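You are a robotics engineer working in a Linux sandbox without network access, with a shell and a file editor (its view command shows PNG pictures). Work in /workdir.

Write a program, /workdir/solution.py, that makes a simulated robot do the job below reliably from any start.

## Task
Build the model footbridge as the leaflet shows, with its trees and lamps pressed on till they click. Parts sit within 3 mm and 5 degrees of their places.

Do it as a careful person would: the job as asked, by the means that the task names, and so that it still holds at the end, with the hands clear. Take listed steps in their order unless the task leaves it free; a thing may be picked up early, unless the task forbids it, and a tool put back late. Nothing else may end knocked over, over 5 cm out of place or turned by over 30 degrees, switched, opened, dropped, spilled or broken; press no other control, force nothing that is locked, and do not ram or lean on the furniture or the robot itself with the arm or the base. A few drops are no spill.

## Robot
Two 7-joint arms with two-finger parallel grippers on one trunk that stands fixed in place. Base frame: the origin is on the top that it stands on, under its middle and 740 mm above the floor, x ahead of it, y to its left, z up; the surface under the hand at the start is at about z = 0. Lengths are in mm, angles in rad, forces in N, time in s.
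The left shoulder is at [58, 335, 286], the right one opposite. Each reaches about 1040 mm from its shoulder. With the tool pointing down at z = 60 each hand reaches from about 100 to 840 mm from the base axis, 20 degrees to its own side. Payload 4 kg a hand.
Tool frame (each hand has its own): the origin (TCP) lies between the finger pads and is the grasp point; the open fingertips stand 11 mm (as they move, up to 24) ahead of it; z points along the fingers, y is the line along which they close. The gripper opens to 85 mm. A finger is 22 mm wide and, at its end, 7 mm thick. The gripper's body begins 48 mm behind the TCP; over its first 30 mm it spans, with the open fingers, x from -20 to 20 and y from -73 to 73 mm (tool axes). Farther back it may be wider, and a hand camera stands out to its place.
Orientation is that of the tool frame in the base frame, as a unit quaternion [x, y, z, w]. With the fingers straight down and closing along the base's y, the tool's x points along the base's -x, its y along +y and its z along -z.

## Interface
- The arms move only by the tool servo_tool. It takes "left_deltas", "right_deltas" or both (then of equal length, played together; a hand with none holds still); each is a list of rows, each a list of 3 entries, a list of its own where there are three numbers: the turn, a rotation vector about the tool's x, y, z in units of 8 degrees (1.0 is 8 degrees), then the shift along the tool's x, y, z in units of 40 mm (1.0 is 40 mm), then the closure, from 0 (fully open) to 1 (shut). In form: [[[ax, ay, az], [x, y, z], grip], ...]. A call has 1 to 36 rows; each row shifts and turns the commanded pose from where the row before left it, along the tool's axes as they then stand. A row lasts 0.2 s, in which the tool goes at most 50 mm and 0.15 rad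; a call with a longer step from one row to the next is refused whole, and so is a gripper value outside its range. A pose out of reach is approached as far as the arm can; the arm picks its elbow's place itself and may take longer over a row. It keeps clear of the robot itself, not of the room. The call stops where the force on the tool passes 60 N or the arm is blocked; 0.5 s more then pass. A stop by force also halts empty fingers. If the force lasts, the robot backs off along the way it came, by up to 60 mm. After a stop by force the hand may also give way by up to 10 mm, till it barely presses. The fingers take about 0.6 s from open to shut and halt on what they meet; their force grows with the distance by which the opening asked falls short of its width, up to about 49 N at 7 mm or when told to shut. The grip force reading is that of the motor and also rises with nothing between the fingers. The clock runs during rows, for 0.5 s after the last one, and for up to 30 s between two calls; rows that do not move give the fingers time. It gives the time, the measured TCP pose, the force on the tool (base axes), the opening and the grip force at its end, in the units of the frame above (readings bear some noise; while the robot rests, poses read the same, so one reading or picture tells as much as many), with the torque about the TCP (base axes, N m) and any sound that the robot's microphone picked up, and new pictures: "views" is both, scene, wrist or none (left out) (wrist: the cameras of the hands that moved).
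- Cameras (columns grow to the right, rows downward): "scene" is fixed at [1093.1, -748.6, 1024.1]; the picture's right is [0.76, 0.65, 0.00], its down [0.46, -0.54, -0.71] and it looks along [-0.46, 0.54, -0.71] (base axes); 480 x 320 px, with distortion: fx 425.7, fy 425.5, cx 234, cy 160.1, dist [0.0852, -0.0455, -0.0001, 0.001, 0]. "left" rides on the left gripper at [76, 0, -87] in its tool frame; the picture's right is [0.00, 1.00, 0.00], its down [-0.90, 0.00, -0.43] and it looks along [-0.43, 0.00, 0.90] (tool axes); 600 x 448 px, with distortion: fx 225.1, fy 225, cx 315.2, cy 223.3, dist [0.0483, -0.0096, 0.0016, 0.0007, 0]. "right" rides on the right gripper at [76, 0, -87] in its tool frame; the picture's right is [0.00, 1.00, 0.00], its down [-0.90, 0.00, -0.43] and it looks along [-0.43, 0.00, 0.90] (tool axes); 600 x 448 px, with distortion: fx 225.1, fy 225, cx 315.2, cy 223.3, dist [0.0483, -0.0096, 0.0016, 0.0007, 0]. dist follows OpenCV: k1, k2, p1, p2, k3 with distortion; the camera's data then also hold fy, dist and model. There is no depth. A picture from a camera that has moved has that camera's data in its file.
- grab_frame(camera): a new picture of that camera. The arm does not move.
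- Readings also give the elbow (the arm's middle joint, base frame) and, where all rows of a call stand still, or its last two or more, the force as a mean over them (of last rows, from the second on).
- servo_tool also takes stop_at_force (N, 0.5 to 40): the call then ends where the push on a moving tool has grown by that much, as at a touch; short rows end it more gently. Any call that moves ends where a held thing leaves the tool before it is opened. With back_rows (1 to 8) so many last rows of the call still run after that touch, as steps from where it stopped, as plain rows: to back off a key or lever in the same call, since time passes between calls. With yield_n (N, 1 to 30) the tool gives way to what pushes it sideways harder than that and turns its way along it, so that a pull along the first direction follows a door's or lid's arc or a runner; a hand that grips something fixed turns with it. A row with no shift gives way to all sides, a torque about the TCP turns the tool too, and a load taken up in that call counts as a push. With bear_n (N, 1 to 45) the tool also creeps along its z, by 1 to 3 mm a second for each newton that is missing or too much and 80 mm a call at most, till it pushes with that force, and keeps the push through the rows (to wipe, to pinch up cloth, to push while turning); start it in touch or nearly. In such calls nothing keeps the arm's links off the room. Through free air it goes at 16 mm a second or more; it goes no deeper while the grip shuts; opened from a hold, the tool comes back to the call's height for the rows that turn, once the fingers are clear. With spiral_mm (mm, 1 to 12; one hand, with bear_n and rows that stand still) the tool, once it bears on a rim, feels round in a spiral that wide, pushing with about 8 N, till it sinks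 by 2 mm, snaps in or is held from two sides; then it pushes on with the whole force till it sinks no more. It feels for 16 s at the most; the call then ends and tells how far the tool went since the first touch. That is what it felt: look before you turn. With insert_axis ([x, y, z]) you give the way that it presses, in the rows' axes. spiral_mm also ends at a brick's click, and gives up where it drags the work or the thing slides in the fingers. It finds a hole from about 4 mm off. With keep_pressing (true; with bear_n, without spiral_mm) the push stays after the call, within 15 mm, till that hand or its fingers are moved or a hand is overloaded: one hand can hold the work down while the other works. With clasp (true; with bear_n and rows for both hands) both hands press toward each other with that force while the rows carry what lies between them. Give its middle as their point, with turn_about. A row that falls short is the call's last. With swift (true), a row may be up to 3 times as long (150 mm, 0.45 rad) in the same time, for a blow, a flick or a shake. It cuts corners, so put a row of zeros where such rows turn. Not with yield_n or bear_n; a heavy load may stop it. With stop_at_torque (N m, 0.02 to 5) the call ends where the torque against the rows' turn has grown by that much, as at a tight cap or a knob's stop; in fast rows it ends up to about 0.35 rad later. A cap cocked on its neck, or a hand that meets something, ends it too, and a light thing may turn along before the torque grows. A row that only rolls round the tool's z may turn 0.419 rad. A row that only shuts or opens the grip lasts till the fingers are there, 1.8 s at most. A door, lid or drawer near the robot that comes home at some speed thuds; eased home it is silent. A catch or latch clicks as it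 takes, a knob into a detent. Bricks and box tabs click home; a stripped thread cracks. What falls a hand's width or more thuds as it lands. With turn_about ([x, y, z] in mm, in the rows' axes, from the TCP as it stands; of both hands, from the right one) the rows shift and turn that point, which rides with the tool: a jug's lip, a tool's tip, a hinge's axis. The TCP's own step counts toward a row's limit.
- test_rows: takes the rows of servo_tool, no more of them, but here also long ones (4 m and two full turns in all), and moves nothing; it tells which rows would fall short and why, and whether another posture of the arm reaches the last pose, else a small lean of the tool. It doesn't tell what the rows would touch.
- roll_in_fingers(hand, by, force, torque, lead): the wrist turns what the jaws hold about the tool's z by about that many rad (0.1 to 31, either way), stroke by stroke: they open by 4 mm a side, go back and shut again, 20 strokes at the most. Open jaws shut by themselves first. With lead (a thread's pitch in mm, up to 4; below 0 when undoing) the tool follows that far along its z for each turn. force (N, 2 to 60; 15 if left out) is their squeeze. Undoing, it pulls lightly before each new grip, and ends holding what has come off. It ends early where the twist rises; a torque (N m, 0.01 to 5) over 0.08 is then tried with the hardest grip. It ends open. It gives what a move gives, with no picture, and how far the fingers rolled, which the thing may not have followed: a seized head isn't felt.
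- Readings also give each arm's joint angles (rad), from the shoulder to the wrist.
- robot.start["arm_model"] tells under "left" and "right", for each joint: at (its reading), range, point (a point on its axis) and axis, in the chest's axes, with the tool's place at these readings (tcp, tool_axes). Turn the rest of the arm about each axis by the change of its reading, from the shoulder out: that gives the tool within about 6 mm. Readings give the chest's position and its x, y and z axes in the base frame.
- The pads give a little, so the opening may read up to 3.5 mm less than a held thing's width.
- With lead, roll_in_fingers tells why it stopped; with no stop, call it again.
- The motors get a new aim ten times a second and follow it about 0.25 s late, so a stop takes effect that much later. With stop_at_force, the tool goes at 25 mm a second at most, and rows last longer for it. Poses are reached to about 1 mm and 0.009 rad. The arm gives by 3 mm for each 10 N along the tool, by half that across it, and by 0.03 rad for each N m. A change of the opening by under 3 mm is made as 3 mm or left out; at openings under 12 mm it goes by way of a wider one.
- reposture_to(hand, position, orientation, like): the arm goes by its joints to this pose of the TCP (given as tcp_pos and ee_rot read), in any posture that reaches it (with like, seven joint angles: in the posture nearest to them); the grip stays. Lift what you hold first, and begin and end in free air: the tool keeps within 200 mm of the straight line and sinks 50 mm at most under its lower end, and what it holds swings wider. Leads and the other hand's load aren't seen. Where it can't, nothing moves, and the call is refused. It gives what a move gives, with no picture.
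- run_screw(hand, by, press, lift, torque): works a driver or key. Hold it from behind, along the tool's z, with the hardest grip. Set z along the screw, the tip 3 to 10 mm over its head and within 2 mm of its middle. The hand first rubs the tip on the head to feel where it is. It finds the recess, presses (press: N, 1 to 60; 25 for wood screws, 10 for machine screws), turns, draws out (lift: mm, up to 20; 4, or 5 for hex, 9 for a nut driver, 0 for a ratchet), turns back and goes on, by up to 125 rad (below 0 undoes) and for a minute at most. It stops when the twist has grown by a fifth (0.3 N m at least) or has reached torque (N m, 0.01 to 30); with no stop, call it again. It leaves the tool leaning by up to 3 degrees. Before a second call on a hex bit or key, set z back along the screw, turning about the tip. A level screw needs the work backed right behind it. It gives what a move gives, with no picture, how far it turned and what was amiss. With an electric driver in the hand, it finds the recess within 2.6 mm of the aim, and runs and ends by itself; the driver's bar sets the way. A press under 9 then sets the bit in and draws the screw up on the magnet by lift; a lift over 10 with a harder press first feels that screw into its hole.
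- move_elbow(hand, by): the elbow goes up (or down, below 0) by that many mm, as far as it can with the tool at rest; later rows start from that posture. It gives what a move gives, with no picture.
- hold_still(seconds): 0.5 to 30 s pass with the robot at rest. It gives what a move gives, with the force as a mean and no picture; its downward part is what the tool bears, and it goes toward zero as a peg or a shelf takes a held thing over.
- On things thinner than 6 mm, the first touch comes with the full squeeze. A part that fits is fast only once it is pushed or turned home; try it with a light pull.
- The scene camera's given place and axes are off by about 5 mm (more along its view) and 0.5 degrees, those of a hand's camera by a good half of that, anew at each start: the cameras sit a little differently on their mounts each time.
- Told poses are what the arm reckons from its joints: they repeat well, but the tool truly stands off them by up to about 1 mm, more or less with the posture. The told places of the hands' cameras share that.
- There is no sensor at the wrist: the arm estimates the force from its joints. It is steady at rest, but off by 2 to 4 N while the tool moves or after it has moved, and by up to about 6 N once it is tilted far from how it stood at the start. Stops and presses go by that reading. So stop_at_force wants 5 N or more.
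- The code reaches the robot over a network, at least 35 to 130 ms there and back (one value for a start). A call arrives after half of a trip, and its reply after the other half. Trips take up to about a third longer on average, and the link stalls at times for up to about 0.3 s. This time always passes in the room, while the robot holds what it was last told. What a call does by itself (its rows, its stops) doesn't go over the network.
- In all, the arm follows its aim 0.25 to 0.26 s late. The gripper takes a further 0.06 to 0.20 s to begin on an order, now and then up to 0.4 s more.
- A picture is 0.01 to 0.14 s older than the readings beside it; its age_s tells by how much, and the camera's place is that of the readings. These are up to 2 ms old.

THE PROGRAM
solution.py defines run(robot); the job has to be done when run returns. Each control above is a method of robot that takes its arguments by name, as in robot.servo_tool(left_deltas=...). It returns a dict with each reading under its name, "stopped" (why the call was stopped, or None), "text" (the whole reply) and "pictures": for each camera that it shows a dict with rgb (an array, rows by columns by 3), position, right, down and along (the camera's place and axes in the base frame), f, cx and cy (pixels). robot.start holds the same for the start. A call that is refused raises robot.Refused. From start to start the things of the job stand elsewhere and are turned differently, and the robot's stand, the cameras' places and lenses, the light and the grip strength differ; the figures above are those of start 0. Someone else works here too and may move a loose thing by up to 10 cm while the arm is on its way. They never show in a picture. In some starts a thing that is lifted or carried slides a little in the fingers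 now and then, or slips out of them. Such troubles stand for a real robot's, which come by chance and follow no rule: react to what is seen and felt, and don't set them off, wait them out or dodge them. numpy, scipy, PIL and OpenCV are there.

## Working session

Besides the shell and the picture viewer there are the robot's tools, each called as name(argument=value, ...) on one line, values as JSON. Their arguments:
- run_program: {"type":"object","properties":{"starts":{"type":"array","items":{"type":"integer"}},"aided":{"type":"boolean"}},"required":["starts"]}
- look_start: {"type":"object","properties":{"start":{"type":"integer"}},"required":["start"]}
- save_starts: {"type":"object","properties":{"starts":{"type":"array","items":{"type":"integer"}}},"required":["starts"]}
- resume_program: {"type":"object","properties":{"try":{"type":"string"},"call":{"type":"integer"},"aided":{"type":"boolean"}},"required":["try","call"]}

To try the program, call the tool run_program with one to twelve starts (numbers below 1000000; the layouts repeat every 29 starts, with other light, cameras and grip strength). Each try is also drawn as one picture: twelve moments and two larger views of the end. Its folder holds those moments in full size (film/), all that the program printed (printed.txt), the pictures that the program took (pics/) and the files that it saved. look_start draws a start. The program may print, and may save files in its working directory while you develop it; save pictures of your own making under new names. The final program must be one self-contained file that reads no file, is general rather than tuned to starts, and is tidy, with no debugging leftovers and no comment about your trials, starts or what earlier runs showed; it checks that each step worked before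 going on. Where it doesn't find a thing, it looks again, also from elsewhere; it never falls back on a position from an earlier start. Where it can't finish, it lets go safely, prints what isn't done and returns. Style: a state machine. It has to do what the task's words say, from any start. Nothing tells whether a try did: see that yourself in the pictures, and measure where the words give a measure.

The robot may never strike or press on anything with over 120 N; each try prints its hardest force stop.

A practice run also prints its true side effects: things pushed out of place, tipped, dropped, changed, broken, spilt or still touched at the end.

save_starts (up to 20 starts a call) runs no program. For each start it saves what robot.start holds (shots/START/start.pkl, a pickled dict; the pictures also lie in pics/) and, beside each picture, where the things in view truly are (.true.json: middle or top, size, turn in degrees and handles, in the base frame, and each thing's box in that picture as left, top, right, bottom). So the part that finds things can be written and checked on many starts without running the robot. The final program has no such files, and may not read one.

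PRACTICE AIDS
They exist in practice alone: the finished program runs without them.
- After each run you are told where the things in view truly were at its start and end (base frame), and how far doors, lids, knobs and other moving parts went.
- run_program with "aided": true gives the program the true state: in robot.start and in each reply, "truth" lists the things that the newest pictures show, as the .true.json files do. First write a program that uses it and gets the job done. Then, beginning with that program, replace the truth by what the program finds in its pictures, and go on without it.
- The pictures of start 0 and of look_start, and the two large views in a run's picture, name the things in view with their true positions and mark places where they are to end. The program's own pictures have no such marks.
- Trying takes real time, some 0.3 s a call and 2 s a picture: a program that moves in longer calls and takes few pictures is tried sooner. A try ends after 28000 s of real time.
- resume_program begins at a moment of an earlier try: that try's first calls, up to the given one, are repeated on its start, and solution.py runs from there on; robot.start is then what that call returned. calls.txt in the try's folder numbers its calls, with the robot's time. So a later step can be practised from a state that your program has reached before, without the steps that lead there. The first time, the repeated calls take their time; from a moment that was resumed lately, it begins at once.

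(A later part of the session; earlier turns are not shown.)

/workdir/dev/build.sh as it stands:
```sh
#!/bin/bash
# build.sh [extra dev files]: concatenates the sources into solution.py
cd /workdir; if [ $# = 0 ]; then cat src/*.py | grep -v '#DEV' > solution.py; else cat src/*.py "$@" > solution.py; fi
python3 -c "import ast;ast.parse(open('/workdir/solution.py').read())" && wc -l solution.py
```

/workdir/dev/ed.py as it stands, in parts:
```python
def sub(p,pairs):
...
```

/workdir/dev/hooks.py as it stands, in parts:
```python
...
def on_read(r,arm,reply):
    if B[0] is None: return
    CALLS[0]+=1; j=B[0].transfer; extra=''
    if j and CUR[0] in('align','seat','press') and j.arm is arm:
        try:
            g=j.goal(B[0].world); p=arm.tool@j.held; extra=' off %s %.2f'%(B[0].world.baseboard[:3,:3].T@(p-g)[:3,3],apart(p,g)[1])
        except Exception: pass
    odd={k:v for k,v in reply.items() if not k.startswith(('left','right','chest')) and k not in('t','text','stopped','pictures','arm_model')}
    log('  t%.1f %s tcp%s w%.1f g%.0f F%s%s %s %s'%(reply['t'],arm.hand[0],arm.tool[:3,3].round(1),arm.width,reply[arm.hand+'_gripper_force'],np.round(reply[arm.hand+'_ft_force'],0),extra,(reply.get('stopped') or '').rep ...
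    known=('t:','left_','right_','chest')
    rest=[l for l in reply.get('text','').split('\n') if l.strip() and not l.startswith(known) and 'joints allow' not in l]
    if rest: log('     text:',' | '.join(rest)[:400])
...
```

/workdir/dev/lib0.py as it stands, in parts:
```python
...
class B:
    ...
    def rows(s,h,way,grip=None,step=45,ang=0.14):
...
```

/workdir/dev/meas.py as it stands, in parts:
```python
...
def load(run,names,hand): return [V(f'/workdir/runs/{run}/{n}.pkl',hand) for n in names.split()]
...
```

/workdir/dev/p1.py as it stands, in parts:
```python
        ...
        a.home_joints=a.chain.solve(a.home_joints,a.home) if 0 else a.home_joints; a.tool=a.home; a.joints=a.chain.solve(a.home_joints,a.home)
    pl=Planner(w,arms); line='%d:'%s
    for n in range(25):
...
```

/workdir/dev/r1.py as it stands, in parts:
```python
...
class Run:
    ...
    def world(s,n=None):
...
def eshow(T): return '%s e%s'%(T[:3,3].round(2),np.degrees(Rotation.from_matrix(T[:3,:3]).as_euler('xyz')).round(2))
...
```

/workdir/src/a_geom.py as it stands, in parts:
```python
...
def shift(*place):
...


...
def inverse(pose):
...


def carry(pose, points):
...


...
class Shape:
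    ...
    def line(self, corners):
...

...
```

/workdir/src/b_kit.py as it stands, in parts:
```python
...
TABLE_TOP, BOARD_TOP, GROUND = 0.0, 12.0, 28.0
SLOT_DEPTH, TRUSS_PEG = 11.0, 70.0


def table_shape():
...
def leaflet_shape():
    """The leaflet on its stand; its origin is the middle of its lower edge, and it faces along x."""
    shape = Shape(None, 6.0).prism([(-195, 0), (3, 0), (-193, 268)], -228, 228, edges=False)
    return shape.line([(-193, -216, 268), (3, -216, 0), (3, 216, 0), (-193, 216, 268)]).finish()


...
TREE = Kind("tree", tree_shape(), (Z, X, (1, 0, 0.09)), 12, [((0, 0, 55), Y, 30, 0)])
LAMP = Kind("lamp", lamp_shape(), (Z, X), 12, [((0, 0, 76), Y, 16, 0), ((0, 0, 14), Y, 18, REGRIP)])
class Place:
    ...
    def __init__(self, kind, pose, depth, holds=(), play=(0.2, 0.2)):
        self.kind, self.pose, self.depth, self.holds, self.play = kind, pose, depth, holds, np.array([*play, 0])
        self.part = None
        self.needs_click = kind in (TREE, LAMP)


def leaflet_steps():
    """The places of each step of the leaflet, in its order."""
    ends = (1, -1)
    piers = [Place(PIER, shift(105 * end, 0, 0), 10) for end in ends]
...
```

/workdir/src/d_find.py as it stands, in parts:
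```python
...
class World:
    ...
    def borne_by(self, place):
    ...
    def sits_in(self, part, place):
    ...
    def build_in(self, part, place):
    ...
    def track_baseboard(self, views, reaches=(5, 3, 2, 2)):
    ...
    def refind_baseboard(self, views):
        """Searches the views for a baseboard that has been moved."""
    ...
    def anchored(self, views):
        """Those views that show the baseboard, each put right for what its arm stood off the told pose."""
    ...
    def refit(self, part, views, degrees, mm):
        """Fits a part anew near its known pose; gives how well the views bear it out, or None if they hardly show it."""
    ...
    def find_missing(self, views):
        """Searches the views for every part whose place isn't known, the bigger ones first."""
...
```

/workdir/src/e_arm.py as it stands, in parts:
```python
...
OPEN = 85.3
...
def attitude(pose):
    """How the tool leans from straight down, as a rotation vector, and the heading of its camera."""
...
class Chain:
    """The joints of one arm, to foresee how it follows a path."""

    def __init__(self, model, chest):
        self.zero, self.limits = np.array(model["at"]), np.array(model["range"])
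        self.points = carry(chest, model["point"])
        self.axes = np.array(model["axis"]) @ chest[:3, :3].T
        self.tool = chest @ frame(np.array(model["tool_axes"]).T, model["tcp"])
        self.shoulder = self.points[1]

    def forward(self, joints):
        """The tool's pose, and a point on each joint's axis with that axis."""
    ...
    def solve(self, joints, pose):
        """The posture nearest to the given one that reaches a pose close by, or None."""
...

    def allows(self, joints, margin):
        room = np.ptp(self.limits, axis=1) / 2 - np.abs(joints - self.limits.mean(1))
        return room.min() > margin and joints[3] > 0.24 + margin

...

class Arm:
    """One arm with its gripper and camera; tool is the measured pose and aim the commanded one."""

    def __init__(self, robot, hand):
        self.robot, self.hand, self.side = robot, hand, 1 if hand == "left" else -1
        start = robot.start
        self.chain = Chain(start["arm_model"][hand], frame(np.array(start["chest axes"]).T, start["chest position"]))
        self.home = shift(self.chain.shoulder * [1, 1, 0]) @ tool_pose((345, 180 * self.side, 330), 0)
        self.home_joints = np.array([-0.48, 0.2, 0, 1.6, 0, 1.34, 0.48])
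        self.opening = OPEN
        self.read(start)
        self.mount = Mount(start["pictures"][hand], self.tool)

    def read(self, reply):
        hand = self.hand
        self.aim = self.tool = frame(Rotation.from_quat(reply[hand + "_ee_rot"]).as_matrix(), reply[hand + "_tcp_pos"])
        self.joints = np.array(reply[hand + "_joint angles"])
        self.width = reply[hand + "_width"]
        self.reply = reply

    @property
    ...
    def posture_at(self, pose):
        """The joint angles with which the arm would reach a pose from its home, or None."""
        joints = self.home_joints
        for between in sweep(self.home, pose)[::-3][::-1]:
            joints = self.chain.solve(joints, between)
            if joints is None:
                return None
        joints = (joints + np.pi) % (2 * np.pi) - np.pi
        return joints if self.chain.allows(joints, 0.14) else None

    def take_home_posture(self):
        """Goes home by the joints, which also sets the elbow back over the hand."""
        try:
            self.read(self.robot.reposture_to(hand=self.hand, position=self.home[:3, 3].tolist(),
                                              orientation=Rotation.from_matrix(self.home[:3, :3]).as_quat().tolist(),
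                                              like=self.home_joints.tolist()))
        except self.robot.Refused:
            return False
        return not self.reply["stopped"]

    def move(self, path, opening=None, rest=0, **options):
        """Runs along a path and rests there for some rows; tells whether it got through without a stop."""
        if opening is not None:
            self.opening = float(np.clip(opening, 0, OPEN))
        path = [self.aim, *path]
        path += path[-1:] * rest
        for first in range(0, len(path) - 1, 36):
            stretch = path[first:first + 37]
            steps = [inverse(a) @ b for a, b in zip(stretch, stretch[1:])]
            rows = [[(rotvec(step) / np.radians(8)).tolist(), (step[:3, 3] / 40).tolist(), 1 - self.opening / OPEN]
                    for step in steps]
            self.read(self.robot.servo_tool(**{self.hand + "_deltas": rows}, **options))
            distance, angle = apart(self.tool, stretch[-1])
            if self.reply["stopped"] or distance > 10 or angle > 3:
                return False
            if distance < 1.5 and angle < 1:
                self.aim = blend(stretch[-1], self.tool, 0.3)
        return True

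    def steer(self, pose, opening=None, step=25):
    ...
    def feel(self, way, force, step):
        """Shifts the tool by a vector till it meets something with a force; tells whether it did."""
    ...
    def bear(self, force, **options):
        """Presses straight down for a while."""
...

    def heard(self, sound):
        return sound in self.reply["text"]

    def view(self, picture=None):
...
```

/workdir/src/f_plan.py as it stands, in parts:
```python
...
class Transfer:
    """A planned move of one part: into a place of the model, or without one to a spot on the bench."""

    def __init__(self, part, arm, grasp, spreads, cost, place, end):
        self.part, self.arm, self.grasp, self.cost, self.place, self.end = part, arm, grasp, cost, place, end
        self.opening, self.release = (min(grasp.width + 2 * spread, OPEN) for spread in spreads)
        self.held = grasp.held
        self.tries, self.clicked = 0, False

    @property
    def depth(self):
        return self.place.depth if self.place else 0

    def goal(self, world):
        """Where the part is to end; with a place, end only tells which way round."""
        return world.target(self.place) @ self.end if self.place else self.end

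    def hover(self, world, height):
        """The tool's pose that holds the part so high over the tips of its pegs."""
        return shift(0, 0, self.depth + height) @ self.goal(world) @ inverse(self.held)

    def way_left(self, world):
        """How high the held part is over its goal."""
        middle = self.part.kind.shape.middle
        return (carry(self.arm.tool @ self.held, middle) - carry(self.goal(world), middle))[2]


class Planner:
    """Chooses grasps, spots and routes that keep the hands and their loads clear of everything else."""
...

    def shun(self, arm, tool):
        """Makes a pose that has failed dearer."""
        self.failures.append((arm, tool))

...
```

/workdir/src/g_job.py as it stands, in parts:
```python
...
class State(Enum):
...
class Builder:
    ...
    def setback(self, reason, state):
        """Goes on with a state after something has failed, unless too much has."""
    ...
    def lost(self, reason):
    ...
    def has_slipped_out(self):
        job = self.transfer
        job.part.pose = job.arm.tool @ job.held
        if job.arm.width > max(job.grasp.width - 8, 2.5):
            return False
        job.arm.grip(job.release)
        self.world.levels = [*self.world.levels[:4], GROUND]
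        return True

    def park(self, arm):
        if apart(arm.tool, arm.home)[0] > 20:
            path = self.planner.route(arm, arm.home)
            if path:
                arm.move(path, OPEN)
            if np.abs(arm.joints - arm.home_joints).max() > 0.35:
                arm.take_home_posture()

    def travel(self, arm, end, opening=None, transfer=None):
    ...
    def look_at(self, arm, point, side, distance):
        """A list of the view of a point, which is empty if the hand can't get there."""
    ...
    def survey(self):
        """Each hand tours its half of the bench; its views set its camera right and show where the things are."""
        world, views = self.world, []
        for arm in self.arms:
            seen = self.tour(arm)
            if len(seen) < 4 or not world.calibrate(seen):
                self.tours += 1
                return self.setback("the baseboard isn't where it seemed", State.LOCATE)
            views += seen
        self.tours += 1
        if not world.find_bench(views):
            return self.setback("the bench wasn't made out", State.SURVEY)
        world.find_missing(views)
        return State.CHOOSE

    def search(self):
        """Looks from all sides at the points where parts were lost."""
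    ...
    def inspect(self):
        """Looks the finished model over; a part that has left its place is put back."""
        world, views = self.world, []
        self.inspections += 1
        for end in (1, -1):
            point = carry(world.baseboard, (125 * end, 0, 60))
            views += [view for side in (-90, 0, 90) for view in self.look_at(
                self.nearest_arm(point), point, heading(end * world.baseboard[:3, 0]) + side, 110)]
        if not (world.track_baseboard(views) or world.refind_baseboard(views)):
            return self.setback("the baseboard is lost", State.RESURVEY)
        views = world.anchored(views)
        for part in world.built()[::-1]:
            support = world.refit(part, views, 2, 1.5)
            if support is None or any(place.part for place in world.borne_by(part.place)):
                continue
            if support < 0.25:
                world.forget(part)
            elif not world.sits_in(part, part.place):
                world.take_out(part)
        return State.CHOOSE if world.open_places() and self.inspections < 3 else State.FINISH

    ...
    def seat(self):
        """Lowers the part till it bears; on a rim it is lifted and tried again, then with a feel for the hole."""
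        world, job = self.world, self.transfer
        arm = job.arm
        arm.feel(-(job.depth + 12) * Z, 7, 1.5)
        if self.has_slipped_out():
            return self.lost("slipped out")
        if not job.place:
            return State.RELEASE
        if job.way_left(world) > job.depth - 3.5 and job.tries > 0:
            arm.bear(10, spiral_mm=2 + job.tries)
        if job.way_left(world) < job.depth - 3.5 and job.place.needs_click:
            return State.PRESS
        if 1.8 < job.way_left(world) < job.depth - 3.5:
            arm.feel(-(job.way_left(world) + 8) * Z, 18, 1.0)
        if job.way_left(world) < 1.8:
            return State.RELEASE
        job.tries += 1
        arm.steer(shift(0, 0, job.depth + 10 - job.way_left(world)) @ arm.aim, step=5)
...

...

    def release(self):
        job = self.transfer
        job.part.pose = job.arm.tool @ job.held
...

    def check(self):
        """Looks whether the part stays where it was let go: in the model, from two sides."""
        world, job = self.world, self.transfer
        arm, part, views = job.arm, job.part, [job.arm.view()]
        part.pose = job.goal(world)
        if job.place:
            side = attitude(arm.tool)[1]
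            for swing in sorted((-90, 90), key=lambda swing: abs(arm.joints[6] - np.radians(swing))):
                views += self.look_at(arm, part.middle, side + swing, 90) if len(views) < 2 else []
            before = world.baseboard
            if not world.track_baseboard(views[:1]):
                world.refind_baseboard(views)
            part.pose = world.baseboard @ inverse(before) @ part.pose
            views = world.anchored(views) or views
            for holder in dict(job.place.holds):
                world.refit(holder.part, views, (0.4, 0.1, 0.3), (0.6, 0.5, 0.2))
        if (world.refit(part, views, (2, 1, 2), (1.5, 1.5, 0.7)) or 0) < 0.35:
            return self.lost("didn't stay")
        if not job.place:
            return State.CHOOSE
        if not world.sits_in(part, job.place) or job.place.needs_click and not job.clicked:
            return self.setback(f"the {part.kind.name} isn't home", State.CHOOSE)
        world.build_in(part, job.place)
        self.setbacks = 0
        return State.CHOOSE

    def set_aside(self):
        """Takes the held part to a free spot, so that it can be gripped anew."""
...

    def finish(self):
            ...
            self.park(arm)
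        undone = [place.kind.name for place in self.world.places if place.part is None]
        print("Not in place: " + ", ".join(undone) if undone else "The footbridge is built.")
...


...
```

run_program(starts=[0,1,8])

```text
start 0: the program ran to its end; ended at 321 s after 163 calls; force stops 0; side effects: none; picture: runs/009_start0/film.png
truly, at the start (base frame, mm): bridge baseboard middle [455.0, -70.0, 25.0], turned 90.0 degrees; bridge deck middle [610.0, -70.0, 20.0], turned 90.0 degrees; bridge pier middle [506.0, 213.0, 36.0], turned -174.0 degrees; bridge stair middle [311.0, 221.0, 17.0], turned 60.0 degrees; bridge truss middle [505.0, -380.0, 55.0], turned -180.0 degrees; bridge pier middle [519.0, 297.0, 36.0], turned 95.0 degrees; bridge stair middle [399.0, 366.0, 31.0], turned 45.0 degrees; bridge truss middle [505.0, -435.0, 55.0], turned -180.0 degrees; cross beam middle [673.0, -346.0, 17.0], turned -24.0 degrees; cross beam middle [405.0, -334.0, 17.0], turned 140.0 degrees; cross beam middle [531.0, -298.0, 17.0], turned 94.0 degrees; model street lamp middle [625.0, 105.0, 54.0], turned 90.0 degrees; model tree middle [459.0, 194.0, 27.0], turned 166.0 degrees; model street lamp middle [625.0, 160.0, 54.0], turned 90.0 degrees; model tree middle [550.0, 354.0, 17.0], turned 95.0 degrees; bridge leaflet middle [242.0, -61.0, 133.0], turned 89.0 degrees
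truly, at the end (base frame, mm): bridge baseboard middle [491.0, -91.0, 32.0], turned 142.0 degrees; bridge deck middle [608.0, -68.0, 20.0], turned 91.0 degrees; bridge pier middle [514.0, 215.0, 36.0], turned -174.0 degrees; bridge stair middle [208.0, 417.0, 17.0], turned 31.0 degrees; bridge truss middle [505.0, -380.0, 55.0], turned -180.0 degrees; bridge pier middle [519.0, 297.0, 36.0], turned 95.0 degrees; bridge stair middle [413.0, 365.0, 26.0], turned 35.0 degrees; bridge truss middle [505.0, -435.0, 55.0], turned -180.0 degrees; cross beam middle [673.0, -346.0, 17.0], turned -24.0 degrees; cross beam middle [405.0, -334.0, 17.0], turned 140.0 degrees; cross beam middle [531.0, -298.0, 17.0], turned 94.0 degrees; model street lamp middle [625.0, 105.0, 54.0], turned 90.0 degrees; model tree middle [480.0, 227.0, 27.0], turned 16.0 degrees; model street lamp middle [625.0, 160.0, 54.0], turned 90.0 degrees; model tree middle [581.0, -231.0, 86.0], turned -102.0 degrees; orange t-shirt middle [180.0, -544.0, 39.0], its own corners (two of the hem, then the upper outer ends) [[185.0, -463.0, 6.0], [203.0, -539.0, 5.0], [82.0, -560.0, 5.0], [253.0, -483.0, 7.0]], the middle of its top edge [127.0, -636.0, 6.0], 17% lying open
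Setback: the tree isn't home
Setback: the baseboard has moved
Setback: the way was blocked
Setback: the tree slid in the fingers
Setback: the tree slid in the fingers
Setback: the tree slid in the fingers
Setback: the tree slid in the fingers
Setback: the tree slid in the fingers
Setback: the tree slid in the fingers
Setback: the tree slipped out
Setback: the baseboard has moved
Setback: the baseboard has moved
Setback: the way was blocked
Setback: the way was blocked
Not in place: pier, pier, deck, stair, stair, truss, truss, cross beam, cross beam, cross beam, tree, tree, lamp, lamp
views 56 calls 106 cpu 55

start 1: the program ran to its end; ended at 400 s after 193 calls; force stops 0; side effects: none; picture: runs/009_start1/film.png
truly, at the start (base frame, mm): bridge baseboard middle [405.0, -120.0, 25.0], turned 90.0 degrees; bridge deck middle [564.0, -92.0, 20.0], turned -89.0 degrees; bridge pier middle [464.0, 152.0, 36.0], turned -78.0 degrees; bridge stair middle [550.0, 320.0, 26.0], turned -68.0 degrees; bridge truss middle [455.0, -430.0, 55.0], turned -180.0 degrees; bridge pier middle [496.0, 242.0, 36.0], turned 2.0 degrees; bridge stair middle [347.0, 230.0, 38.0], turned 107.0 degrees; bridge truss middle [455.0, -485.0, 55.0], turned -180.0 degrees; cross beam middle [600.0, -345.0, 17.0], turned -178.0 degrees; cross beam middle [500.0, -236.0, 17.0], turned 6.0 degrees; cross beam middle [346.0, -376.0, 17.0], turned -42.0 degrees; model street lamp middle [575.0, 55.0, 54.0], turned 90.0 degrees; model tree middle [419.0, 212.0, 27.0], turned -138.0 degrees; model street lamp middle [575.0, 110.0, 54.0], turned 90.0 degrees; model tree middle [414.0, 409.0, 15.0], turned 106.0 degrees; bridge leaflet middle [177.0, -40.0, 133.0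], turned 91.0 degrees
truly, at the end (base frame, mm): bridge baseboard middle [363.0, -111.0, 25.0], turned 105.0 degrees; bridge deck middle [573.0, -89.0, 20.0], turned -85.0 degrees; bridge pier middle [464.0, 152.0, 36.0], turned -78.0 degrees; bridge stair middle [550.0, 320.0, 26.0], turned -68.0 degrees; bridge truss middle [456.0, -430.0, 55.0], turned -180.0 degrees; bridge pier middle [496.0, 242.0, 36.0], turned 2.0 degrees; bridge stair middle [347.0, 230.0, 38.0], turned 107.0 degrees; bridge truss middle [456.0, -485.0, 55.0], turned -180.0 degrees; cross beam middle [606.0, -341.0, 17.0], turned -179.0 degrees; cross beam middle [501.0, -235.0, 17.0], turned 7.0 degrees; cross beam middle [347.0, -376.0, 17.0], turned -42.0 degrees; model street lamp middle [575.0, 56.0, 54.0], turned 90.0 degrees; model tree middle [417.0, 214.0, 27.0], turned 133.0 degrees; model street lamp middle [575.0, 111.0, 54.0], turned 90.0 degrees; model tree middle [352.0, -279.0, 73.0], turned -122.0 degrees; orange t-shirt middle [130.0, -594.0, 39.0], its own corners (two of the hem, then the upper outer ends) [[135.0, -513.0, 6.0], [153.0, -589.0, 5.0], [32.0, -610.0, 5.0], [203.0, -533.0, 7.0]], the middle of its top edge [78.0, -686.0, 6.0], 17% lying open
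Setback: the tree isn't home
Setback: the baseboard has moved
Setback: the tree slid in the fingers
Setback: the tree slid in the fingers
Setback: the tree slid in the fingers
Setback: the tree slid in the fingers
Setback: the tree slid in the fingers
Setback: the tree slid in the fingers
Setback: the tree slid in the fingers
Setback: the tree slid in the fingers
Setback: the tree didn't stay
Setback: the baseboard has moved
Setback: the tree didn't stay
Setback: the baseboard has moved
Not in place: pier, pier, deck, stair, stair, truss, truss, cross beam, cross beam, cross beam, tree, tree, lamp, lamp
views 72 calls 120 cpu 62

start 8: the program ran to its end; ended at 320 s after 144 calls; force stops 1, the hardest at 66 N; side effects: none; picture: runs/009_start8/film.png
truly, at the start (base frame, mm): bridge baseboard middle [455.0, -120.0, 25.0], turned 90.0 degrees; bridge deck middle [610.0, -120.0, 20.0], turned 90.0 degrees; bridge pier middle [511.0, 159.0, 36.0], turned -43.0 degrees; bridge stair middle [344.0, 269.0, 26.0], turned 86.0 degrees; bridge truss middle [505.0, -430.0, 55.0], turned 180.0 degrees; bridge pier middle [508.0, 248.0, 36.0], turned 63.0 degrees; bridge stair middle [658.0, 291.0, 35.0], turned 125.0 degrees; bridge truss middle [505.0, -485.0, 55.0], turned 180.0 degrees; cross beam middle [376.0, -347.0, 17.0], turned -101.0 degrees; cross beam middle [568.0, -352.0, 17.0], turned 146.0 degrees; cross beam middle [643.0, -385.0, 17.0], turned -44.0 degrees; model street lamp middle [625.0, 55.0, 54.0], turned 90.0 degrees; model tree middle [498.0, 373.0, 15.0], turned 29.0 degrees; model street lamp middle [625.0, 110.0, 54.0], turned 90.0 degrees; model tree middle [571.0, 306.0, 20.0], turned 154.0 degrees; bridge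 project board middle [525.0, -120.0, 11.0], turned 90.0 degrees
truly, at the end (base frame, mm): bridge baseboard middle [461.0, -18.0, 48.0], turned 89.0 degrees; bridge deck middle [610.0, -120.0, 20.0], turned 90.0 degrees; bridge pier middle [527.0, 149.0, 36.0], turned -44.0 degrees; bridge stair middle [344.0, 269.0, 26.0], turned 86.0 degrees; bridge truss middle [505.0, -430.0, 55.0], turned 180.0 degrees; bridge pier middle [509.0, 248.0, 36.0], turned 63.0 degrees; bridge stair middle [658.0, 291.0, 35.0], turned 125.0 degrees; bridge truss middle [505.0, -485.0, 55.0], turned 180.0 degrees; cross beam middle [376.0, -347.0, 17.0], turned -101.0 degrees; cross beam middle [568.0, -352.0, 17.0], turned 146.0 degrees; cross beam middle [643.0, -385.0, 17.0], turned -44.0 degrees; model street lamp middle [625.0, 55.0, 54.0], turned 90.0 degrees; model tree middle [305.0, -14.0, 15.0], turned 6.0 degrees; model street lamp middle [625.0, 110.0, 54.0], turned 90.0 degrees; model tree middle [572.0, 307.0, 20.0], turned 152.0 degrees; orange t-shirt middle [180.0, -594.0, 39.0], its own corners (two of the hem, then the upper outer ends) [[185.0, -513.0, 6.0], [203.0, -589.0, 5.0], [82.0, -610.0, 5.0], [253.0, -533.0, 7.0]], the middle of its top edge [127.0, -686.0, 6.0], 17% lying open
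Setback: the tree isn't home
Setback: the baseboard has moved
Setback: the way was blocked
Setback: the tree slid in the fingers
Setback: the tree slid in the fingers
Setback: the tree slid in the fingers
Setback: the tree slid in the fingers
Setback: the way was blocked
Setback: the tree slid in the fingers
Setback: the tree slid in the fingers
Setback: the tree slid in the fingers
Setback: the tree slipped out
Setback: the way was blocked
Setback: the way was blocked
Not in place: pier, pier, deck, stair, stair, truss, truss, cross beam, cross beam, cross beam, tree, tree, lamp, lamp
views 50 calls 93 cpu 52
```

```bash
cd /workdir; awk '/^CHOOSE/{c++} c>=1' runs/009_start1/log.txt | head -105 | cut -c1-230
```

```text
CHOOSE
  plan tree [414. 409.  15.] right place [383.3 -98.1  28. ] e[  0.    0.  119.9] cost 132 width 30 open 48/38 lean 30/60 cam 17/120 tcp in part [15.37 -0.   63.87]
  cpu 3 s
APPROACH
  t113.0 l tcp[409.1 506.9 330.4] w85.3 g0 F[-1. -1. -2.]  
  t119.7 r tcp[374.2 398.   71.8] w60.1 g0 F[ 2.  1. -0.]  
  view 20 right
  settle: change 0.5 0.0 support 0.75 282
GRASP
  t121.0 r tcp[374.4 396.5  69.9] w48.1 g0 F[ 1.  1. -0.]  
  t123.9 r tcp[396.1 403.7  32.5] w48.1 g0 F[-0.  1. -1.]  {'the right upper arm leant on something, up to 15 N': ''}
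     text: the right upper arm leant on something, up to 15 N
  t124.9 r tcp[396.5 402.7  31.2] w33.3 g0 F[ 0.  1. -0.]  {'the right upper arm leant on something, up to 15 N': ''}
     text: the right upper arm leant on something, up to 15 N
  t126.4 r tcp[396.9 402.9  31.6] w29.6 g42 F[1. 1. 0.]  {'the right upper arm leant on something, up to 13 N': ''}
     text: the right upper arm leant on something, up to 13 N
  view 21 right
  grip: change [0.13 0.86 0.05] r[-0.04 -0.01 -0.11] support 0.73
  t128.1 r tcp[396.4 402.9  51.5] w29.6 g42 F[ 2.  1. -1.]  {'the right upper arm leant on something, up to 13 N': ''}
     text: the right upper arm leant on something, up to 13 N
CARRY
  t134.1 r tcp[375.7 -83.8 106. ] w29.6 g41 F[ 1. -2.  0.]  
ALIGN
  view 22 right
  hold: from planned [-1.06  0.32  0.89] r[ 0.   -0.44 -0.37] change [-0.1   0.06  0.28] r[ 0.03 -0.06 -0.05] support 0.75 
  t135.8 r tcp[375.1 -83.6  95.4] w29.6 g42 F[0. 1. 0.] off [ 0.02 -0.26  4.02] 0.38  
SEAT
  t137.6 r tcp[375.3 -83.1  91.5] w29.6 g41 F[ 1. -2.  1.] off [ 0.47 -0.56  0.14] 0.41 stopped in row 6 (right hand): touch {'stopped in row 6 (right hand)': "the force on the tool changed by as much as was asked; the commanded p
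     text: stopped in row 6 (right hand): the force on the tool changed by as much as was asked; the commanded pose now lies on the row's line, as far along as the tool got
RELEASE
  t139.0 r tcp[375.2 -82.8  91.5] w38.5 g0 F[ 0. -2.  0.]  
  t140.8 r tcp[355.3 -49.4 114.4] w38.5 g0 F[ 0. -1.  0.]  
  t142.3 r tcp[355.2 -49.3 114.4] w60.3 g0 F[ 0. -1.  0.]  
CHECK
  view 23 right
  refit tree [22.7 21.9 -0.1] e[ 0.1 -0.4 30. ] support 0.82
CHOOSE
  plan tree [384. -98.  73.] right place 11 cost 8 width 30 open 48/38 lean 0/0 cam -90/-90 tcp in part [ 0.    0.   67.74]
APPROACH
  t152.4 r tcp[384.7 -98.5 176.6] w60.3 g0 F[ 2.  1. -0.]  
  t153.7 r tcp[384.6 -98.3 160.1] w60.3 g0 F[ 2.  2. -0.]  
  view 24 right
  settle: change 1.2 0.5 support 0.82 193
GRASP
  t155.0 r tcp[383.3 -96.6 160. ] w48.4 g0 F[ 1.  2. -0.]  
  t159.0 r tcp[382.9 -96.8  94.9] w48.4 g0 F[ 0.  2. -0.]  
  t160.1 r tcp[382.8 -96.8  94.9] w33.3 g0 F[0. 2. 0.]  
  t161.5 r tcp[382.8 -96.8  95. ] w29.9 g42 F[0. 2. 0.]  
  view 25 right
  grip: change [0.58 0.92 0.17] r[ 0.19 -0.08  0.  ] support 0.80
  t163.1 r tcp[383.  -96.4 115.9] w29.9 g41 F[ 2.  2. -2.]  
CARRY
  t165.7 r tcp[ 352.5 -279.6  118.2] w29.9 g42 F[ 0.  1. -0.]  
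ALIGN
  view 26 right
  hold: from planned [ 0.29  0.39 -0.55] r[ 0.18 -0.45 -0.06] change [0.03 0.03 0.02] r[-0.01 -0.05 -0.  ] support 0.76 
  baseboard [ 405.4 -119.6   28.1] e[ 0.1 -0.1 90. ] support 0.80 843
  t167.4 r tcp[ 353.  -279.3  107.4] w29.9 g42 F[ 2.  2. -1.] off [ 0.35 -0.2  12.42] 0.24  
SEAT
  t169.8 r tcp[ 352.6 -279.1   96.5] w29.9 g42 F[1. 1. 0.] off [0.52 0.18 1.51] 0.19 stopped in row 9 (right hand): touch {'stopped in row 9 (right hand)': "the force on the tool changed by as much as was asked; the commanded pose
     text: stopped in row 9 (right hand): the force on the tool changed by as much as was asked; the commanded pose now lies on the row's line, as far along as the tool got
PRESS
  t171.9 r tcp[ 352.7 -279.2   96.5] w29.9 g42 F[0. 1. 1.] off [0.43 0.08 1.52] 0.24 stopped in row 7 (right hand): touch {'stopped in row 7 (right hand)': "the force on the tool changed by as much as was asked; the commanded pose
     text: stopped in row 7 (right hand): the force on the tool changed by as much as was asked; the commanded pose now lies on the row's line, as far along as the tool got
  t174.7 r tcp[ 352.8 -279.3   96.5] w29.9 g42 F[1. 2. 3.] off [ 0.32 -0.02  1.52] 0.19 stopped in row 11 (right hand): touch {'stopped in row 11 (right hand)': "the force on the tool changed by as much as was asked; the commanded
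     text: stopped in row 11 (right hand): the force on the tool changed by as much as was asked; the commanded pose now lies on the row's line, as far along as the tool got
  t178.7 r tcp[ 352.1 -279.4   95.2] w29.9 g42 F[1. 1. 0.] off [0.13 0.59 0.22] 0.29 stopped in row 17 (right hand): touch {'heard': 'snap', 'stopped in row 17 (right hand)': "the force on the tool changed by as much as was asked;
     text: heard: snap | stopped in row 17 (right hand): the force on the tool changed by as much as was asked; the commanded pose now lies on the row's line, as far along as the tool got
  t181.2 r tcp[ 352.3 -279.2   90.1] w29.9 g41 F[-9. -1. 43.] off [ 0.51  0.38 -4.89] 0.33  
RELEASE
  t183.5 r tcp[ 352.2 -279.1   90.1] w38.0 g0 F[ 2. -1.  0.]  
  t185.6 r tcp[ 353.1 -278.4  139.2] w38.0 g0 F[ 1.  1. -1.]  
  t187.2 r tcp[ 353.1 -278.4  139.2] w60.1 g0 F[ 1.  1. -1.]  
CHECK
  view 27 right
  t190.9 r tcp[ 353.2 -280.4  162.7] w85.3 g0 F[1. 1. 0.]  
  view 28 right
  baseboard [ 405.3 -119.2   28.6] e[ 0.  -0.2 90.1] support 0.80 1197
  baseboard [ 405.3 -119.2   28.6] e[ 0.  -0.2 90.1] support 0.80 1197
  baseboard [ 405.1 -119.7   28. ] e[-0.  -0.1 89.9] support 0.71 1911
  refit tree [-160.3   53.1    0. ] e[-0.3 -0.   0. ] support 0.8
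  SETBACK the tree isn't home
CHOOSE
  plan tree [ 352. -280.   73.] right place 11 cost 6 width 30 open 48/38 lean 0/0 cam -90/-90 tcp in part [ 0.    0.   67.74]
APPROACH
  t196.5 r tcp[ 351.8 -280.2  159. ] w60.1 g0 F[1. 1. 0.]  
  view 29 right
  settle: change 0.3 0.3 support 0.84 192
GRASP
  t197.8 r tcp[ 351.8 -280.2  159. ] w48.1 g0 F[1. 1. 0.]  
  t201.6 r tcp[ 351.9 -279.4   94.9] w48.1 g0 F[ 2.  0. -0.]  
  t202.7 r tcp[ 351.8 -279.4   94.9] w32.8 g0 F[ 2.  0. -0.]  
  t204.1 r tcp[ 352.  -279.7   95.9] w29.9 g42 F[ 1.  0. -0.]  
  view 30 right
  grip: change [0.15 0.18 0.06] r[ 0.19 -0.16 -0.  ] support 0.79
  t205.8 r tcp[ 352.3 -279.8  117.1] w29.9 g42 F[ 1.  1. -6.]  
CARRY
  t207.6 r tcp[ 351.4 -281.1  120.8] w29.9 g42 F[ 0. -4. -3.]  
ALIGN
  view 31 right
  hold: from planned [-2.23  0.3   1.3 ] r[-0.01  4.57 -0.05] change [-2.51 -0.02  1.11] r[-0.03  4.57  0.  ] support 0.80 SLID
  baseboard False support 0.13 864
  t209.9 r tcp[ 351.6 -280.2  210.6] w29.9 g41 F[ 1. -2. -6.] off [ -3.94   1.42 113.61] 4.91  
  view 32 right
  baseboard False support 0.12 1494
```

```bash
cd /workdir && grep -h "text:" runs/009_*/log.txt runs/007_start0/log.txt | grep -v "joints allow" | sed 's/[0-9]\+/N/g' | cut -c1-170 | sort | uniq -c | sort -rn | head -20; cat > dev/t1.py <<'E'
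exec(open('/workdir/dev/r1.py').read())
class FR:
    def __init__(s,n): s.start=pickle.load(open('/workdir/shots/%d/start.pkl'%n,'rb'))
for name,s in (('009_start1',1),('009_start0',0),('009_start8',8),('007_start0',0)):
    r=Run(name); arms={h:Arm(FR(s),h) for h in('left','right')}; w=r.world(); rows=[]
    for n,e in enumerate(r.snaps[2:],2):
        a=arms[e['hand']]; tool,j,_=e['world']['arms'][e['hand']]; T,P,A=a.chain.forward(j); pj=a.posture_at(tool)
        def dist(P): 
            pts=np.vstack([np.linspace(P[1],P[3],30),np.linspace(P[3],P[5],30)]); L=carry(inverse(w.leaflet),pts)
            top=np.linspace([-193,-216,268],[-193,216,268],100); return cKDTree(top).query(L)[0].min()
        pe=a.chain.forward(pj)[1] if pj is not None else P*np.nan
        rows.append((dist(P),n,e['hand'][0],e['state'][:4],tool[:3,3].round(),P[3].round(),pe[3].round(),round(dist(pe)) if pj is not None else None))
    print(name,eshow(w.leaflet),'elbow miss',np.nanpercentile([np.linalg.norm(x[5]-x[6]) for x in rows],[50,90,100]))
    for x in sorted(rows,key=lambda x:x[0])[:3]: print('  %.0f'%x[0],*x[1:])
print(a.chain.limits.T, a.chain.forward(a.chain.zero)[1])
E
python3 dev/t1.py
```

```text
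     12      text: stopped in row N (right hand): the force on the tool changed by as much as was asked; the commanded pose now lies on the row's line, as far along as the tool g
      5      text: stopped in row N (left hand): the force on the tool changed by as much as was asked; the commanded pose now lies on the row's line, as far along as the tool go
      4      text: the right upper arm leant on something, up to N N
      4      text: stops so far: N, the hardest at N N
      2      text: the right wrist leant on something, up to N N
      2      text: heard: snap | stopped in row N (right hand): the force on the tool changed by as much as was asked; the commanded pose now lies on the row's line, as far along
      1      text: stops so far: N, the hardest at N N | stopped in row N (right hand): the force on the tool passed its limit at N N (the readings are from after the stop); the 
      1      text: stops so far: N, the hardest at N N | stopped in row N (right hand): the force on the tool changed by as much as was asked; the commanded pose now lies on the 
      1      text: right hand out of reach, approached as far as the arm can: row N (row N: the arm can't take that pose from this posture; short by N.N mm and N.N rad)
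      1      text: heard: snap | stopped in row N (left hand): the force on the tool changed by as much as was asked; the commanded pose now lies on the row's line, as far along 
      1      text: heard: pop
009_start1 [267.02 -40.55   0.02] e[-0.  -0.   0.9] elbow miss [ 18.67  39.41 116.25]
  35 21 r gras [397. 403.  32.] [195.  59. 376.] [192.  59. 378.] 35
  41 20 r appr [374. 398.  72.] [186.  50. 416.] [188.  49. 415.] 41
  58 23 r chec [355. -49. 114.] [254. -26. 504.] [285. -37. 487.] 59
009_start0 [331.92 -63.65   0.03] e[-0.01 -0.   -0.69] elbow miss [ 96.74 135.47 144.84]
  57 37 r alig [ 608. -250.   76.] [321. -54. 467.] [ 359. -160.  528.] 69
  58 38 r alig [ 609. -248.   73.] [325. -60. 470.] [ 360. -163.  529.] 70
  63 36 r alig [ 608. -252.   85.] [326. -84. 500.] [ 355. -188.  551.] 74
009_start8 [296.21   0.33   0.07] e[-0.01 -0.   12.19] elbow miss [ 61.3  112.2  166.78]
  82 48 r appr [342.  94.  71.] [159. -78. 608.] [ 250. -120.  597.] 82
  98 49 r gras [364. 118.  41.] [176. -47. 575.] [248. -83. 570.] 96
  120 8 r surv [ 458. -192.  148.] [ 233. -268.  664.] [ 246. -304.  663.] 122
007_start0 [333.25 -60.69   0.03] e[ 0.   -0.01 -0.82] elbow miss [ 28.98  74.98 144.93]
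  49 40 r alig [513. 169.  45.] [ 393. -113.  424.] [365. -91. 451.] 54
  50 39 r alig [514. 169.  45.] [ 394. -115.  426.] [364. -92. 453.] 55
  50 38 r alig [515. 170.  56.] [ 390. -112.  428.] [362. -89. 453.] 55
[[-3.05 -2.2  -3.05  0.03 -3.05 -2.04 -3.05]
 [ 3.05  2.2   3.05  2.53  3.05  2.04  3.05]] [[  59.9 -329.9  157.6]
 [  60.9 -335.2  285.9]
 [ 130.7 -327.9  484.4]
 [ 195.6 -309.3  683.7]
 [ 359.  -182.1  659.3]
 [ 443.8 -119.9  646.4]
 [ 443.8 -119.7  478.9]]
```

View /workdir/runs/009_start1/film.png

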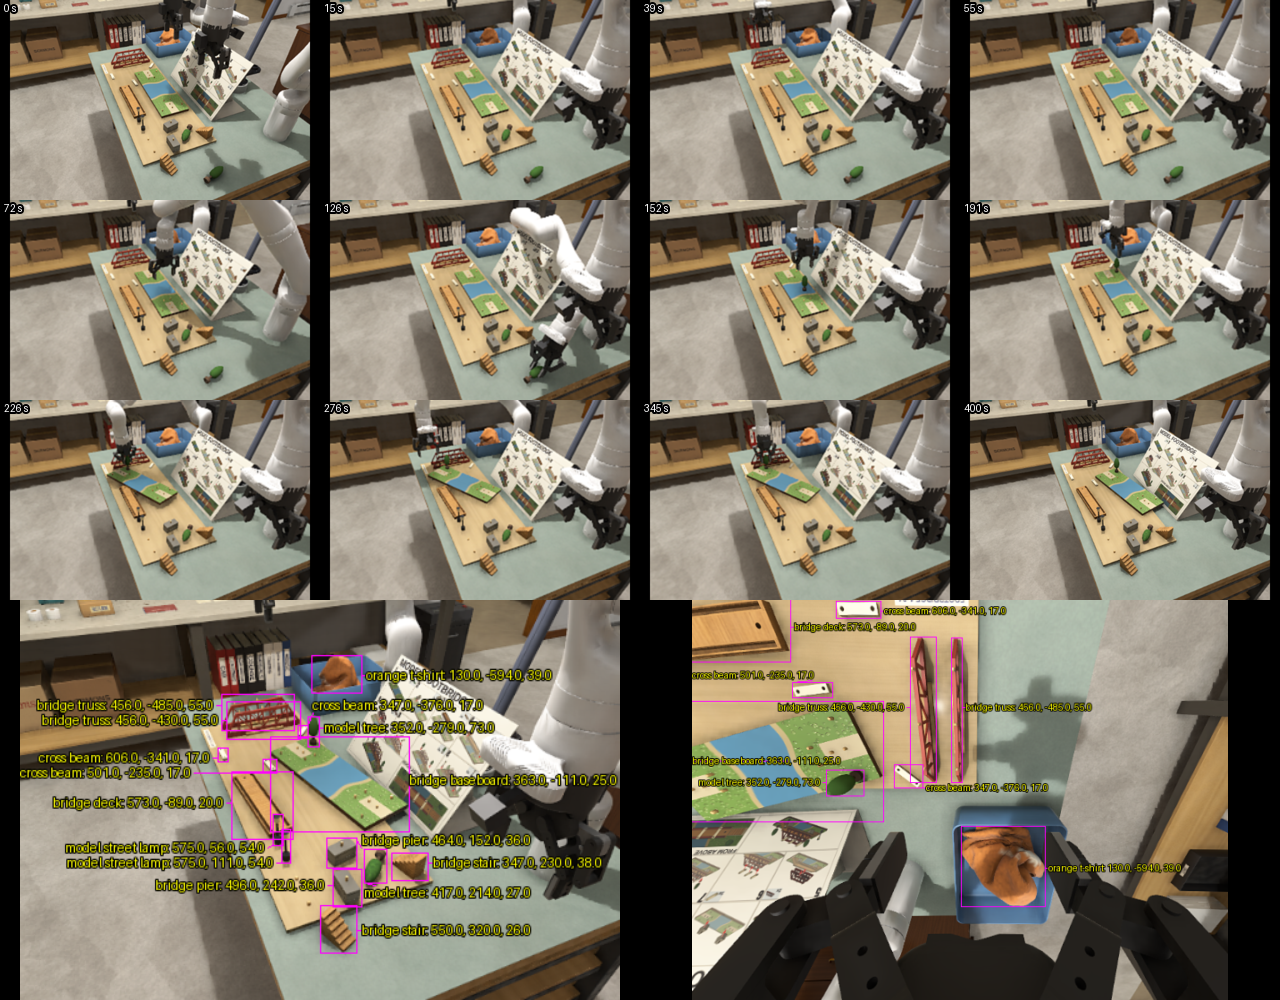

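```bash
cd /workdir && python3 - <<'E'
exec(open('/workdir/dev/ed.py').read())
sub('src/e_arm.py',[
('''    """The joints of one arm, to foresee how it follows a path."""
''','''    """The joints of one arm, to foresee how it follows a path; the fence lists points that its links keep off."""
'''),
('''        self.shoulder = self.points[1]
''','''        self.shoulder = self.points[1]
        self.fence = np.zeros((0, 3))
'''),
(('    def allows(','class Arm'),'''    def allows(self, joints, margin, clearance):
        """Whether the joints keep a margin from their stops, and the middle of the links a clearance from the fence."""
        room = np.ptp(self.limits, axis=1) / 2 - np.abs(joints - self.limits.mean(1))
        shoulder, elbow, wrist = self.forward(joints)[1][1::2]
        links = np.vstack([np.linspace(shoulder, elbow, 20), np.linspace(elbow, wrist, 20)])
        return (room.min() > margin and joints[3] > 0.24 + margin
                and np.all(np.linalg.norm(links[:, None] - self.fence, axis=2) > clearance))

    def follows(self, joints, path):
        """Whether the arm gets along a path by the least joint motion, with no joint running out."""
        for pose in path:
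            joints = self.solve(joints, pose)
            if joints is None or not self.allows(joints, 0.04, 52):
                return False
        return True


'''),
('self.chain.allows(joints, 0.14)','self.chain.allows(joints, 0.14, 64)'),
('''        self.opening = OPEN
        self.read(start)''','''        self.opening, self.sounds = OPEN, ""
        self.read(start)'''),
('''        self.reply = reply
''','''        self.stopped = reply.get("stopped")
        self.sounds += str(reply.get("heard", ""))
'''),
('return not self.reply["stopped"]','return not self.stopped'),
('if self.reply["stopped"] or distance','if self.stopped or distance'),
('''    def heard(self, sound):
        return sound in self.reply["text"]
''','''    @property
    def heard_click(self):
        return "click" in self.sounds or "snap" in self.sounds
''')])
sub('src/f_plan.py',[
('''    def shun(self''','''    def fence_leaflet(self):
        """Keeps the arms' links off the leaflet's upper edge."""
        for arm in self.arms:
            arm.chain.fence = carry(self.world.leaflet, np.linspace(*LEAFLET_RIDGE, 24))

    def shun(self'''),
('        self.tries, self.clicked = 0, False\n','        self.tries = 0\n')])
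sub('src/b_kit.py',[
('SLOT_DEPTH, TRUSS_PEG = 11.0, 70.0\n','SLOT_DEPTH, TRUSS_PEG = 11.0, 70.0\nLEAFLET_RIDGE = (-193, -216, 268), (-193, 216, 268)\n'),
('shape.line([(-193, -216, 268), (3, -216, 0), (3, 216, 0), (-193, 216, 268)])','shape.line([LEAFLET_RIDGE[0], (3, -216, 0), (3, 216, 0), LEAFLET_RIDGE[1]])'),
('''        self.part = None
        self.needs_click = kind in (TREE, LAMP)
''','''        self.part = None
        self.needs_click, self.has_clicked = kind in (TREE, LAMP), False

    @property
    def is_done(self):
        return self.part is not None and self.has_clicked == self.needs_click
''')])
sub('src/g_job.py',[
('''        world.find_missing(views)
        return State.CHOOSE

    def search''','''        self.planner.fence_leaflet()
        world.find_missing(views)
        return State.CHOOSE

    def search'''),
('''            if support is None or any(place.part for place in world.borne_by(part.place)):''',
 '''            if support is None or part.place.has_clicked or any(place.part for place in world.borne_by(part.place)):'''),
('''        arm = job.arm
        arm.feel(-(job.depth + 12) * Z, 7, 1.5)''','''        arm = job.arm
        arm.sounds = ""
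        arm.feel(-(job.depth + 12) * Z, 7, 1.5)'''),
('''        if job.way_left(world) < job.depth - 3.5 and job.place.needs_click:''','''        if job.place.needs_click and (job.way_left(world) < job.depth - 3.5 or arm.heard_click):'''),
(('        job = self.transfer\n        job.clicked','    def release'),'''        job = self.transfer
        for force in (20, 30, 40):
            if not job.arm.heard_click:
                job.arm.feel(-22 * Z, force, 1.0)
        for _ in range(2):
            if not job.arm.heard_click:
                job.arm.bear(45)
                job.arm.steer(shift(0, 0, -job.way_left(self.world)) @ job.arm.aim, step=2)
        job.place.has_clicked = job.arm.heard_click
        if not job.place.has_clicked and job.tries < 2:
            job.tries += 1
            job.arm.steer(shift(0, 0, job.depth + 10) @ job.arm.aim, step=3)
            return self.setback(f"the {job.part.kind.name} didn't click", State.ALIGN)
        return State.RELEASE

'''),
(('    def check(self','    def set_aside'),'''    def check(self):
        """Looks whether the part stays where it was let go; one that is to carry others is measured from two sides."""
        world, job = self.world, self.transfer
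        arm, part, place, views = job.arm, job.part, job.place, [job.arm.view()]
        if place and not world.track_baseboard(views):
            world.refind_baseboard(views)
        part.pose = job.goal(world)
        if place and world.borne_by(place):
            side = attitude(arm.tool)[1]
            for swing in sorted((-90, 90), key=lambda swing: abs(arm.joints[6] - np.radians(swing))):
                views += world.anchored(self.look_at(arm, part.middle, side + swing, 90)) if len(views) < 2 else []
            for holder in dict(place.holds):
                world.refit(holder.part, views, (0.4, 0.1, 0.3), (0.6, 0.5, 0.2))
        support = world.refit(part, views, (2, 1, 2), (1.5, 1.5, 0.7)) or 0
        if not (place and place.has_clicked):
            if support < 0.35:
                return self.lost("didn't stay")
            if place and not world.sits_in(part, place):
                return self.setback(f"the {part.kind.name} isn't home", State.CHOOSE)
        if place:
            world.build_in(part, place)
            self.setbacks = 0
        return State.CHOOSE

'''),
('for place in self.world.places if place.part is None]','for place in self.world.places if not place.is_done]'),
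])
sub('dev/hooks.py',[
("not k.startswith(('left','right','chest'))","not k.startswith(('left','right','chest','stopped in','stops so'))"),
("and 'joints allow' not in l]","and 'joints allow' not in l and not l.startswith(('stopped in','heard','stops so','the '))]")])
sub('dev/p1.py',[("pl=Planner(w,arms);","pl=Planner(w,arms); pl.fence_leaflet();")])
E
(python3 dev/p1.py runs/005_* runs/006_start1 runs/006_start10 runs/006_start18 > /tmp/pa.txt 2>&1 &  python3 dev/p1.py runs/006_start2* runs/006_start8 > /tmp/pb.txt 2>&1; wait); cat /tmp/pa.txt /tmp/pb.txt | sed 's/\[[0-9]*s\]//g'
```

```text
0: pieL23 pieL26 decR20 staL27(22/0) sta*R102 sta*R166(29/59) staR24 truR9 truR11 croR36 croR36 croR39 tre*L76(30/59) treL9 tre*L120(39/59) treR12 lamL12 lamR48(14/14)
  NO PLAN lamp []
11: pieR12 pie*L87(44/45) pieR12 decL18 staR29(21/0) sta*R50(2/14) staR25 truR12 truR13 croR41 croL46 croR99(15/14) tre*L35(15/20) tre*R100(54/29) treR10 tre*L80(29/29) tre*L89(29/59) treR12 lamL6
  NO PLAN cross beam [(array([222.,  33.,  19.]), 89.99998074395207)]
17: pieL13 pieR46(15/15) decL74(15/14) staL23 sta*L157(44/45) staR24 truR10 truR10 croR38 croR43
1: pieL10 pieL14 decR19 staL22 staL29 truR8 truR9 croR35 croR36 croR37 tre*L73(45/45) treL8 tre*L66 tre*R84(44/45) treR10 lamL11 lamR13
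10: pieL10 pieL14 decR20 staL23 sta*L57(0/14) staR26 truR9 truR10 croR38 croR39 croR42 treL99(59/15) tre*L60 tre*R85(44/45) treR11 lamL12 lamR47(14/15)
18: cro*R83 pieL10 pieL13 decL23 sta*L61(3/14) staL24 sta*L105(9/0) sta*R169(29/59) staL30 truR10 truR11 croR35 croR38 croR42 tre*L71(45/45) treL9 tre*L107(45/45) treR12 lamL12 lamL47(14/15)
20: pieL12 pieL14 decR20 sta*L129(44/45) staL22 sta*L112(15/15) sta*R134(29/59) staR25 truR9 truR10 croR37 croR38 croR73 tre*L80(44/45) treL9 tre*L86 tre*R87(44/45) treR11 lamL12 lamL48(14/15)
22: pieL10 pieL15 decR20 staL59(2/15) sta*L57(2/14) staR23 truR9 truR10 croR35 croR37 croR38 tre*L88(45/45) treL9 tre*L61 tre*R86(44/45) treR11 lamL12 lamR47(14/15)
23: pieL10 pieL14 decR20 staL22 sta*L157(44/45) staR25 truR10 truR10 croR35 croR36 croR38 tre*L30(14/15) tre*L74(29/59) treL9 tre*L57 tre*R85(44/45) treR11 lamL12 lamR48(14/14)
24: pieL12 pieL33 decR20 staL27 sta*L58(13/0) staR24 truR10 truR10 croR38 croR39 croR55(7/0) tre*L86(29/59) treL10 tre*L126(30/59) treR12 lamL12 lamR17
25: pieL11 pieL48(14/14) decL23 staL22 sta*L64(2/14) staR25 truR10 truR10 croR39 croR40 croR42 tre*L63 tre*L84(44/45) treR11 tre*L79(29/29) tre*L74(29/59) treL12 lamL13 lamL48(14/14)
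26: pieL11 pieL13 decR20 staL25(15/0) staL28(14/0) truR10 truR10 croR36 croR38 croR40 tre*L87(45/45) treL9 tre*L58(14/15) tre*R86(44/45) treR11 lamL12 lamL47(14/14)
8: pieL11 pieL16 decR20 staL24 sta*L59(9/14) staR25 truR10 truR10 croR35 croR38 croR39 tre*L82(45/45) treL9 tre*L125(18/59) treR11 lamL12 lamR17
```

```bash
cd /workdir && dev/build.sh dev/hooks.py
```

```text
2093 solution.py
```

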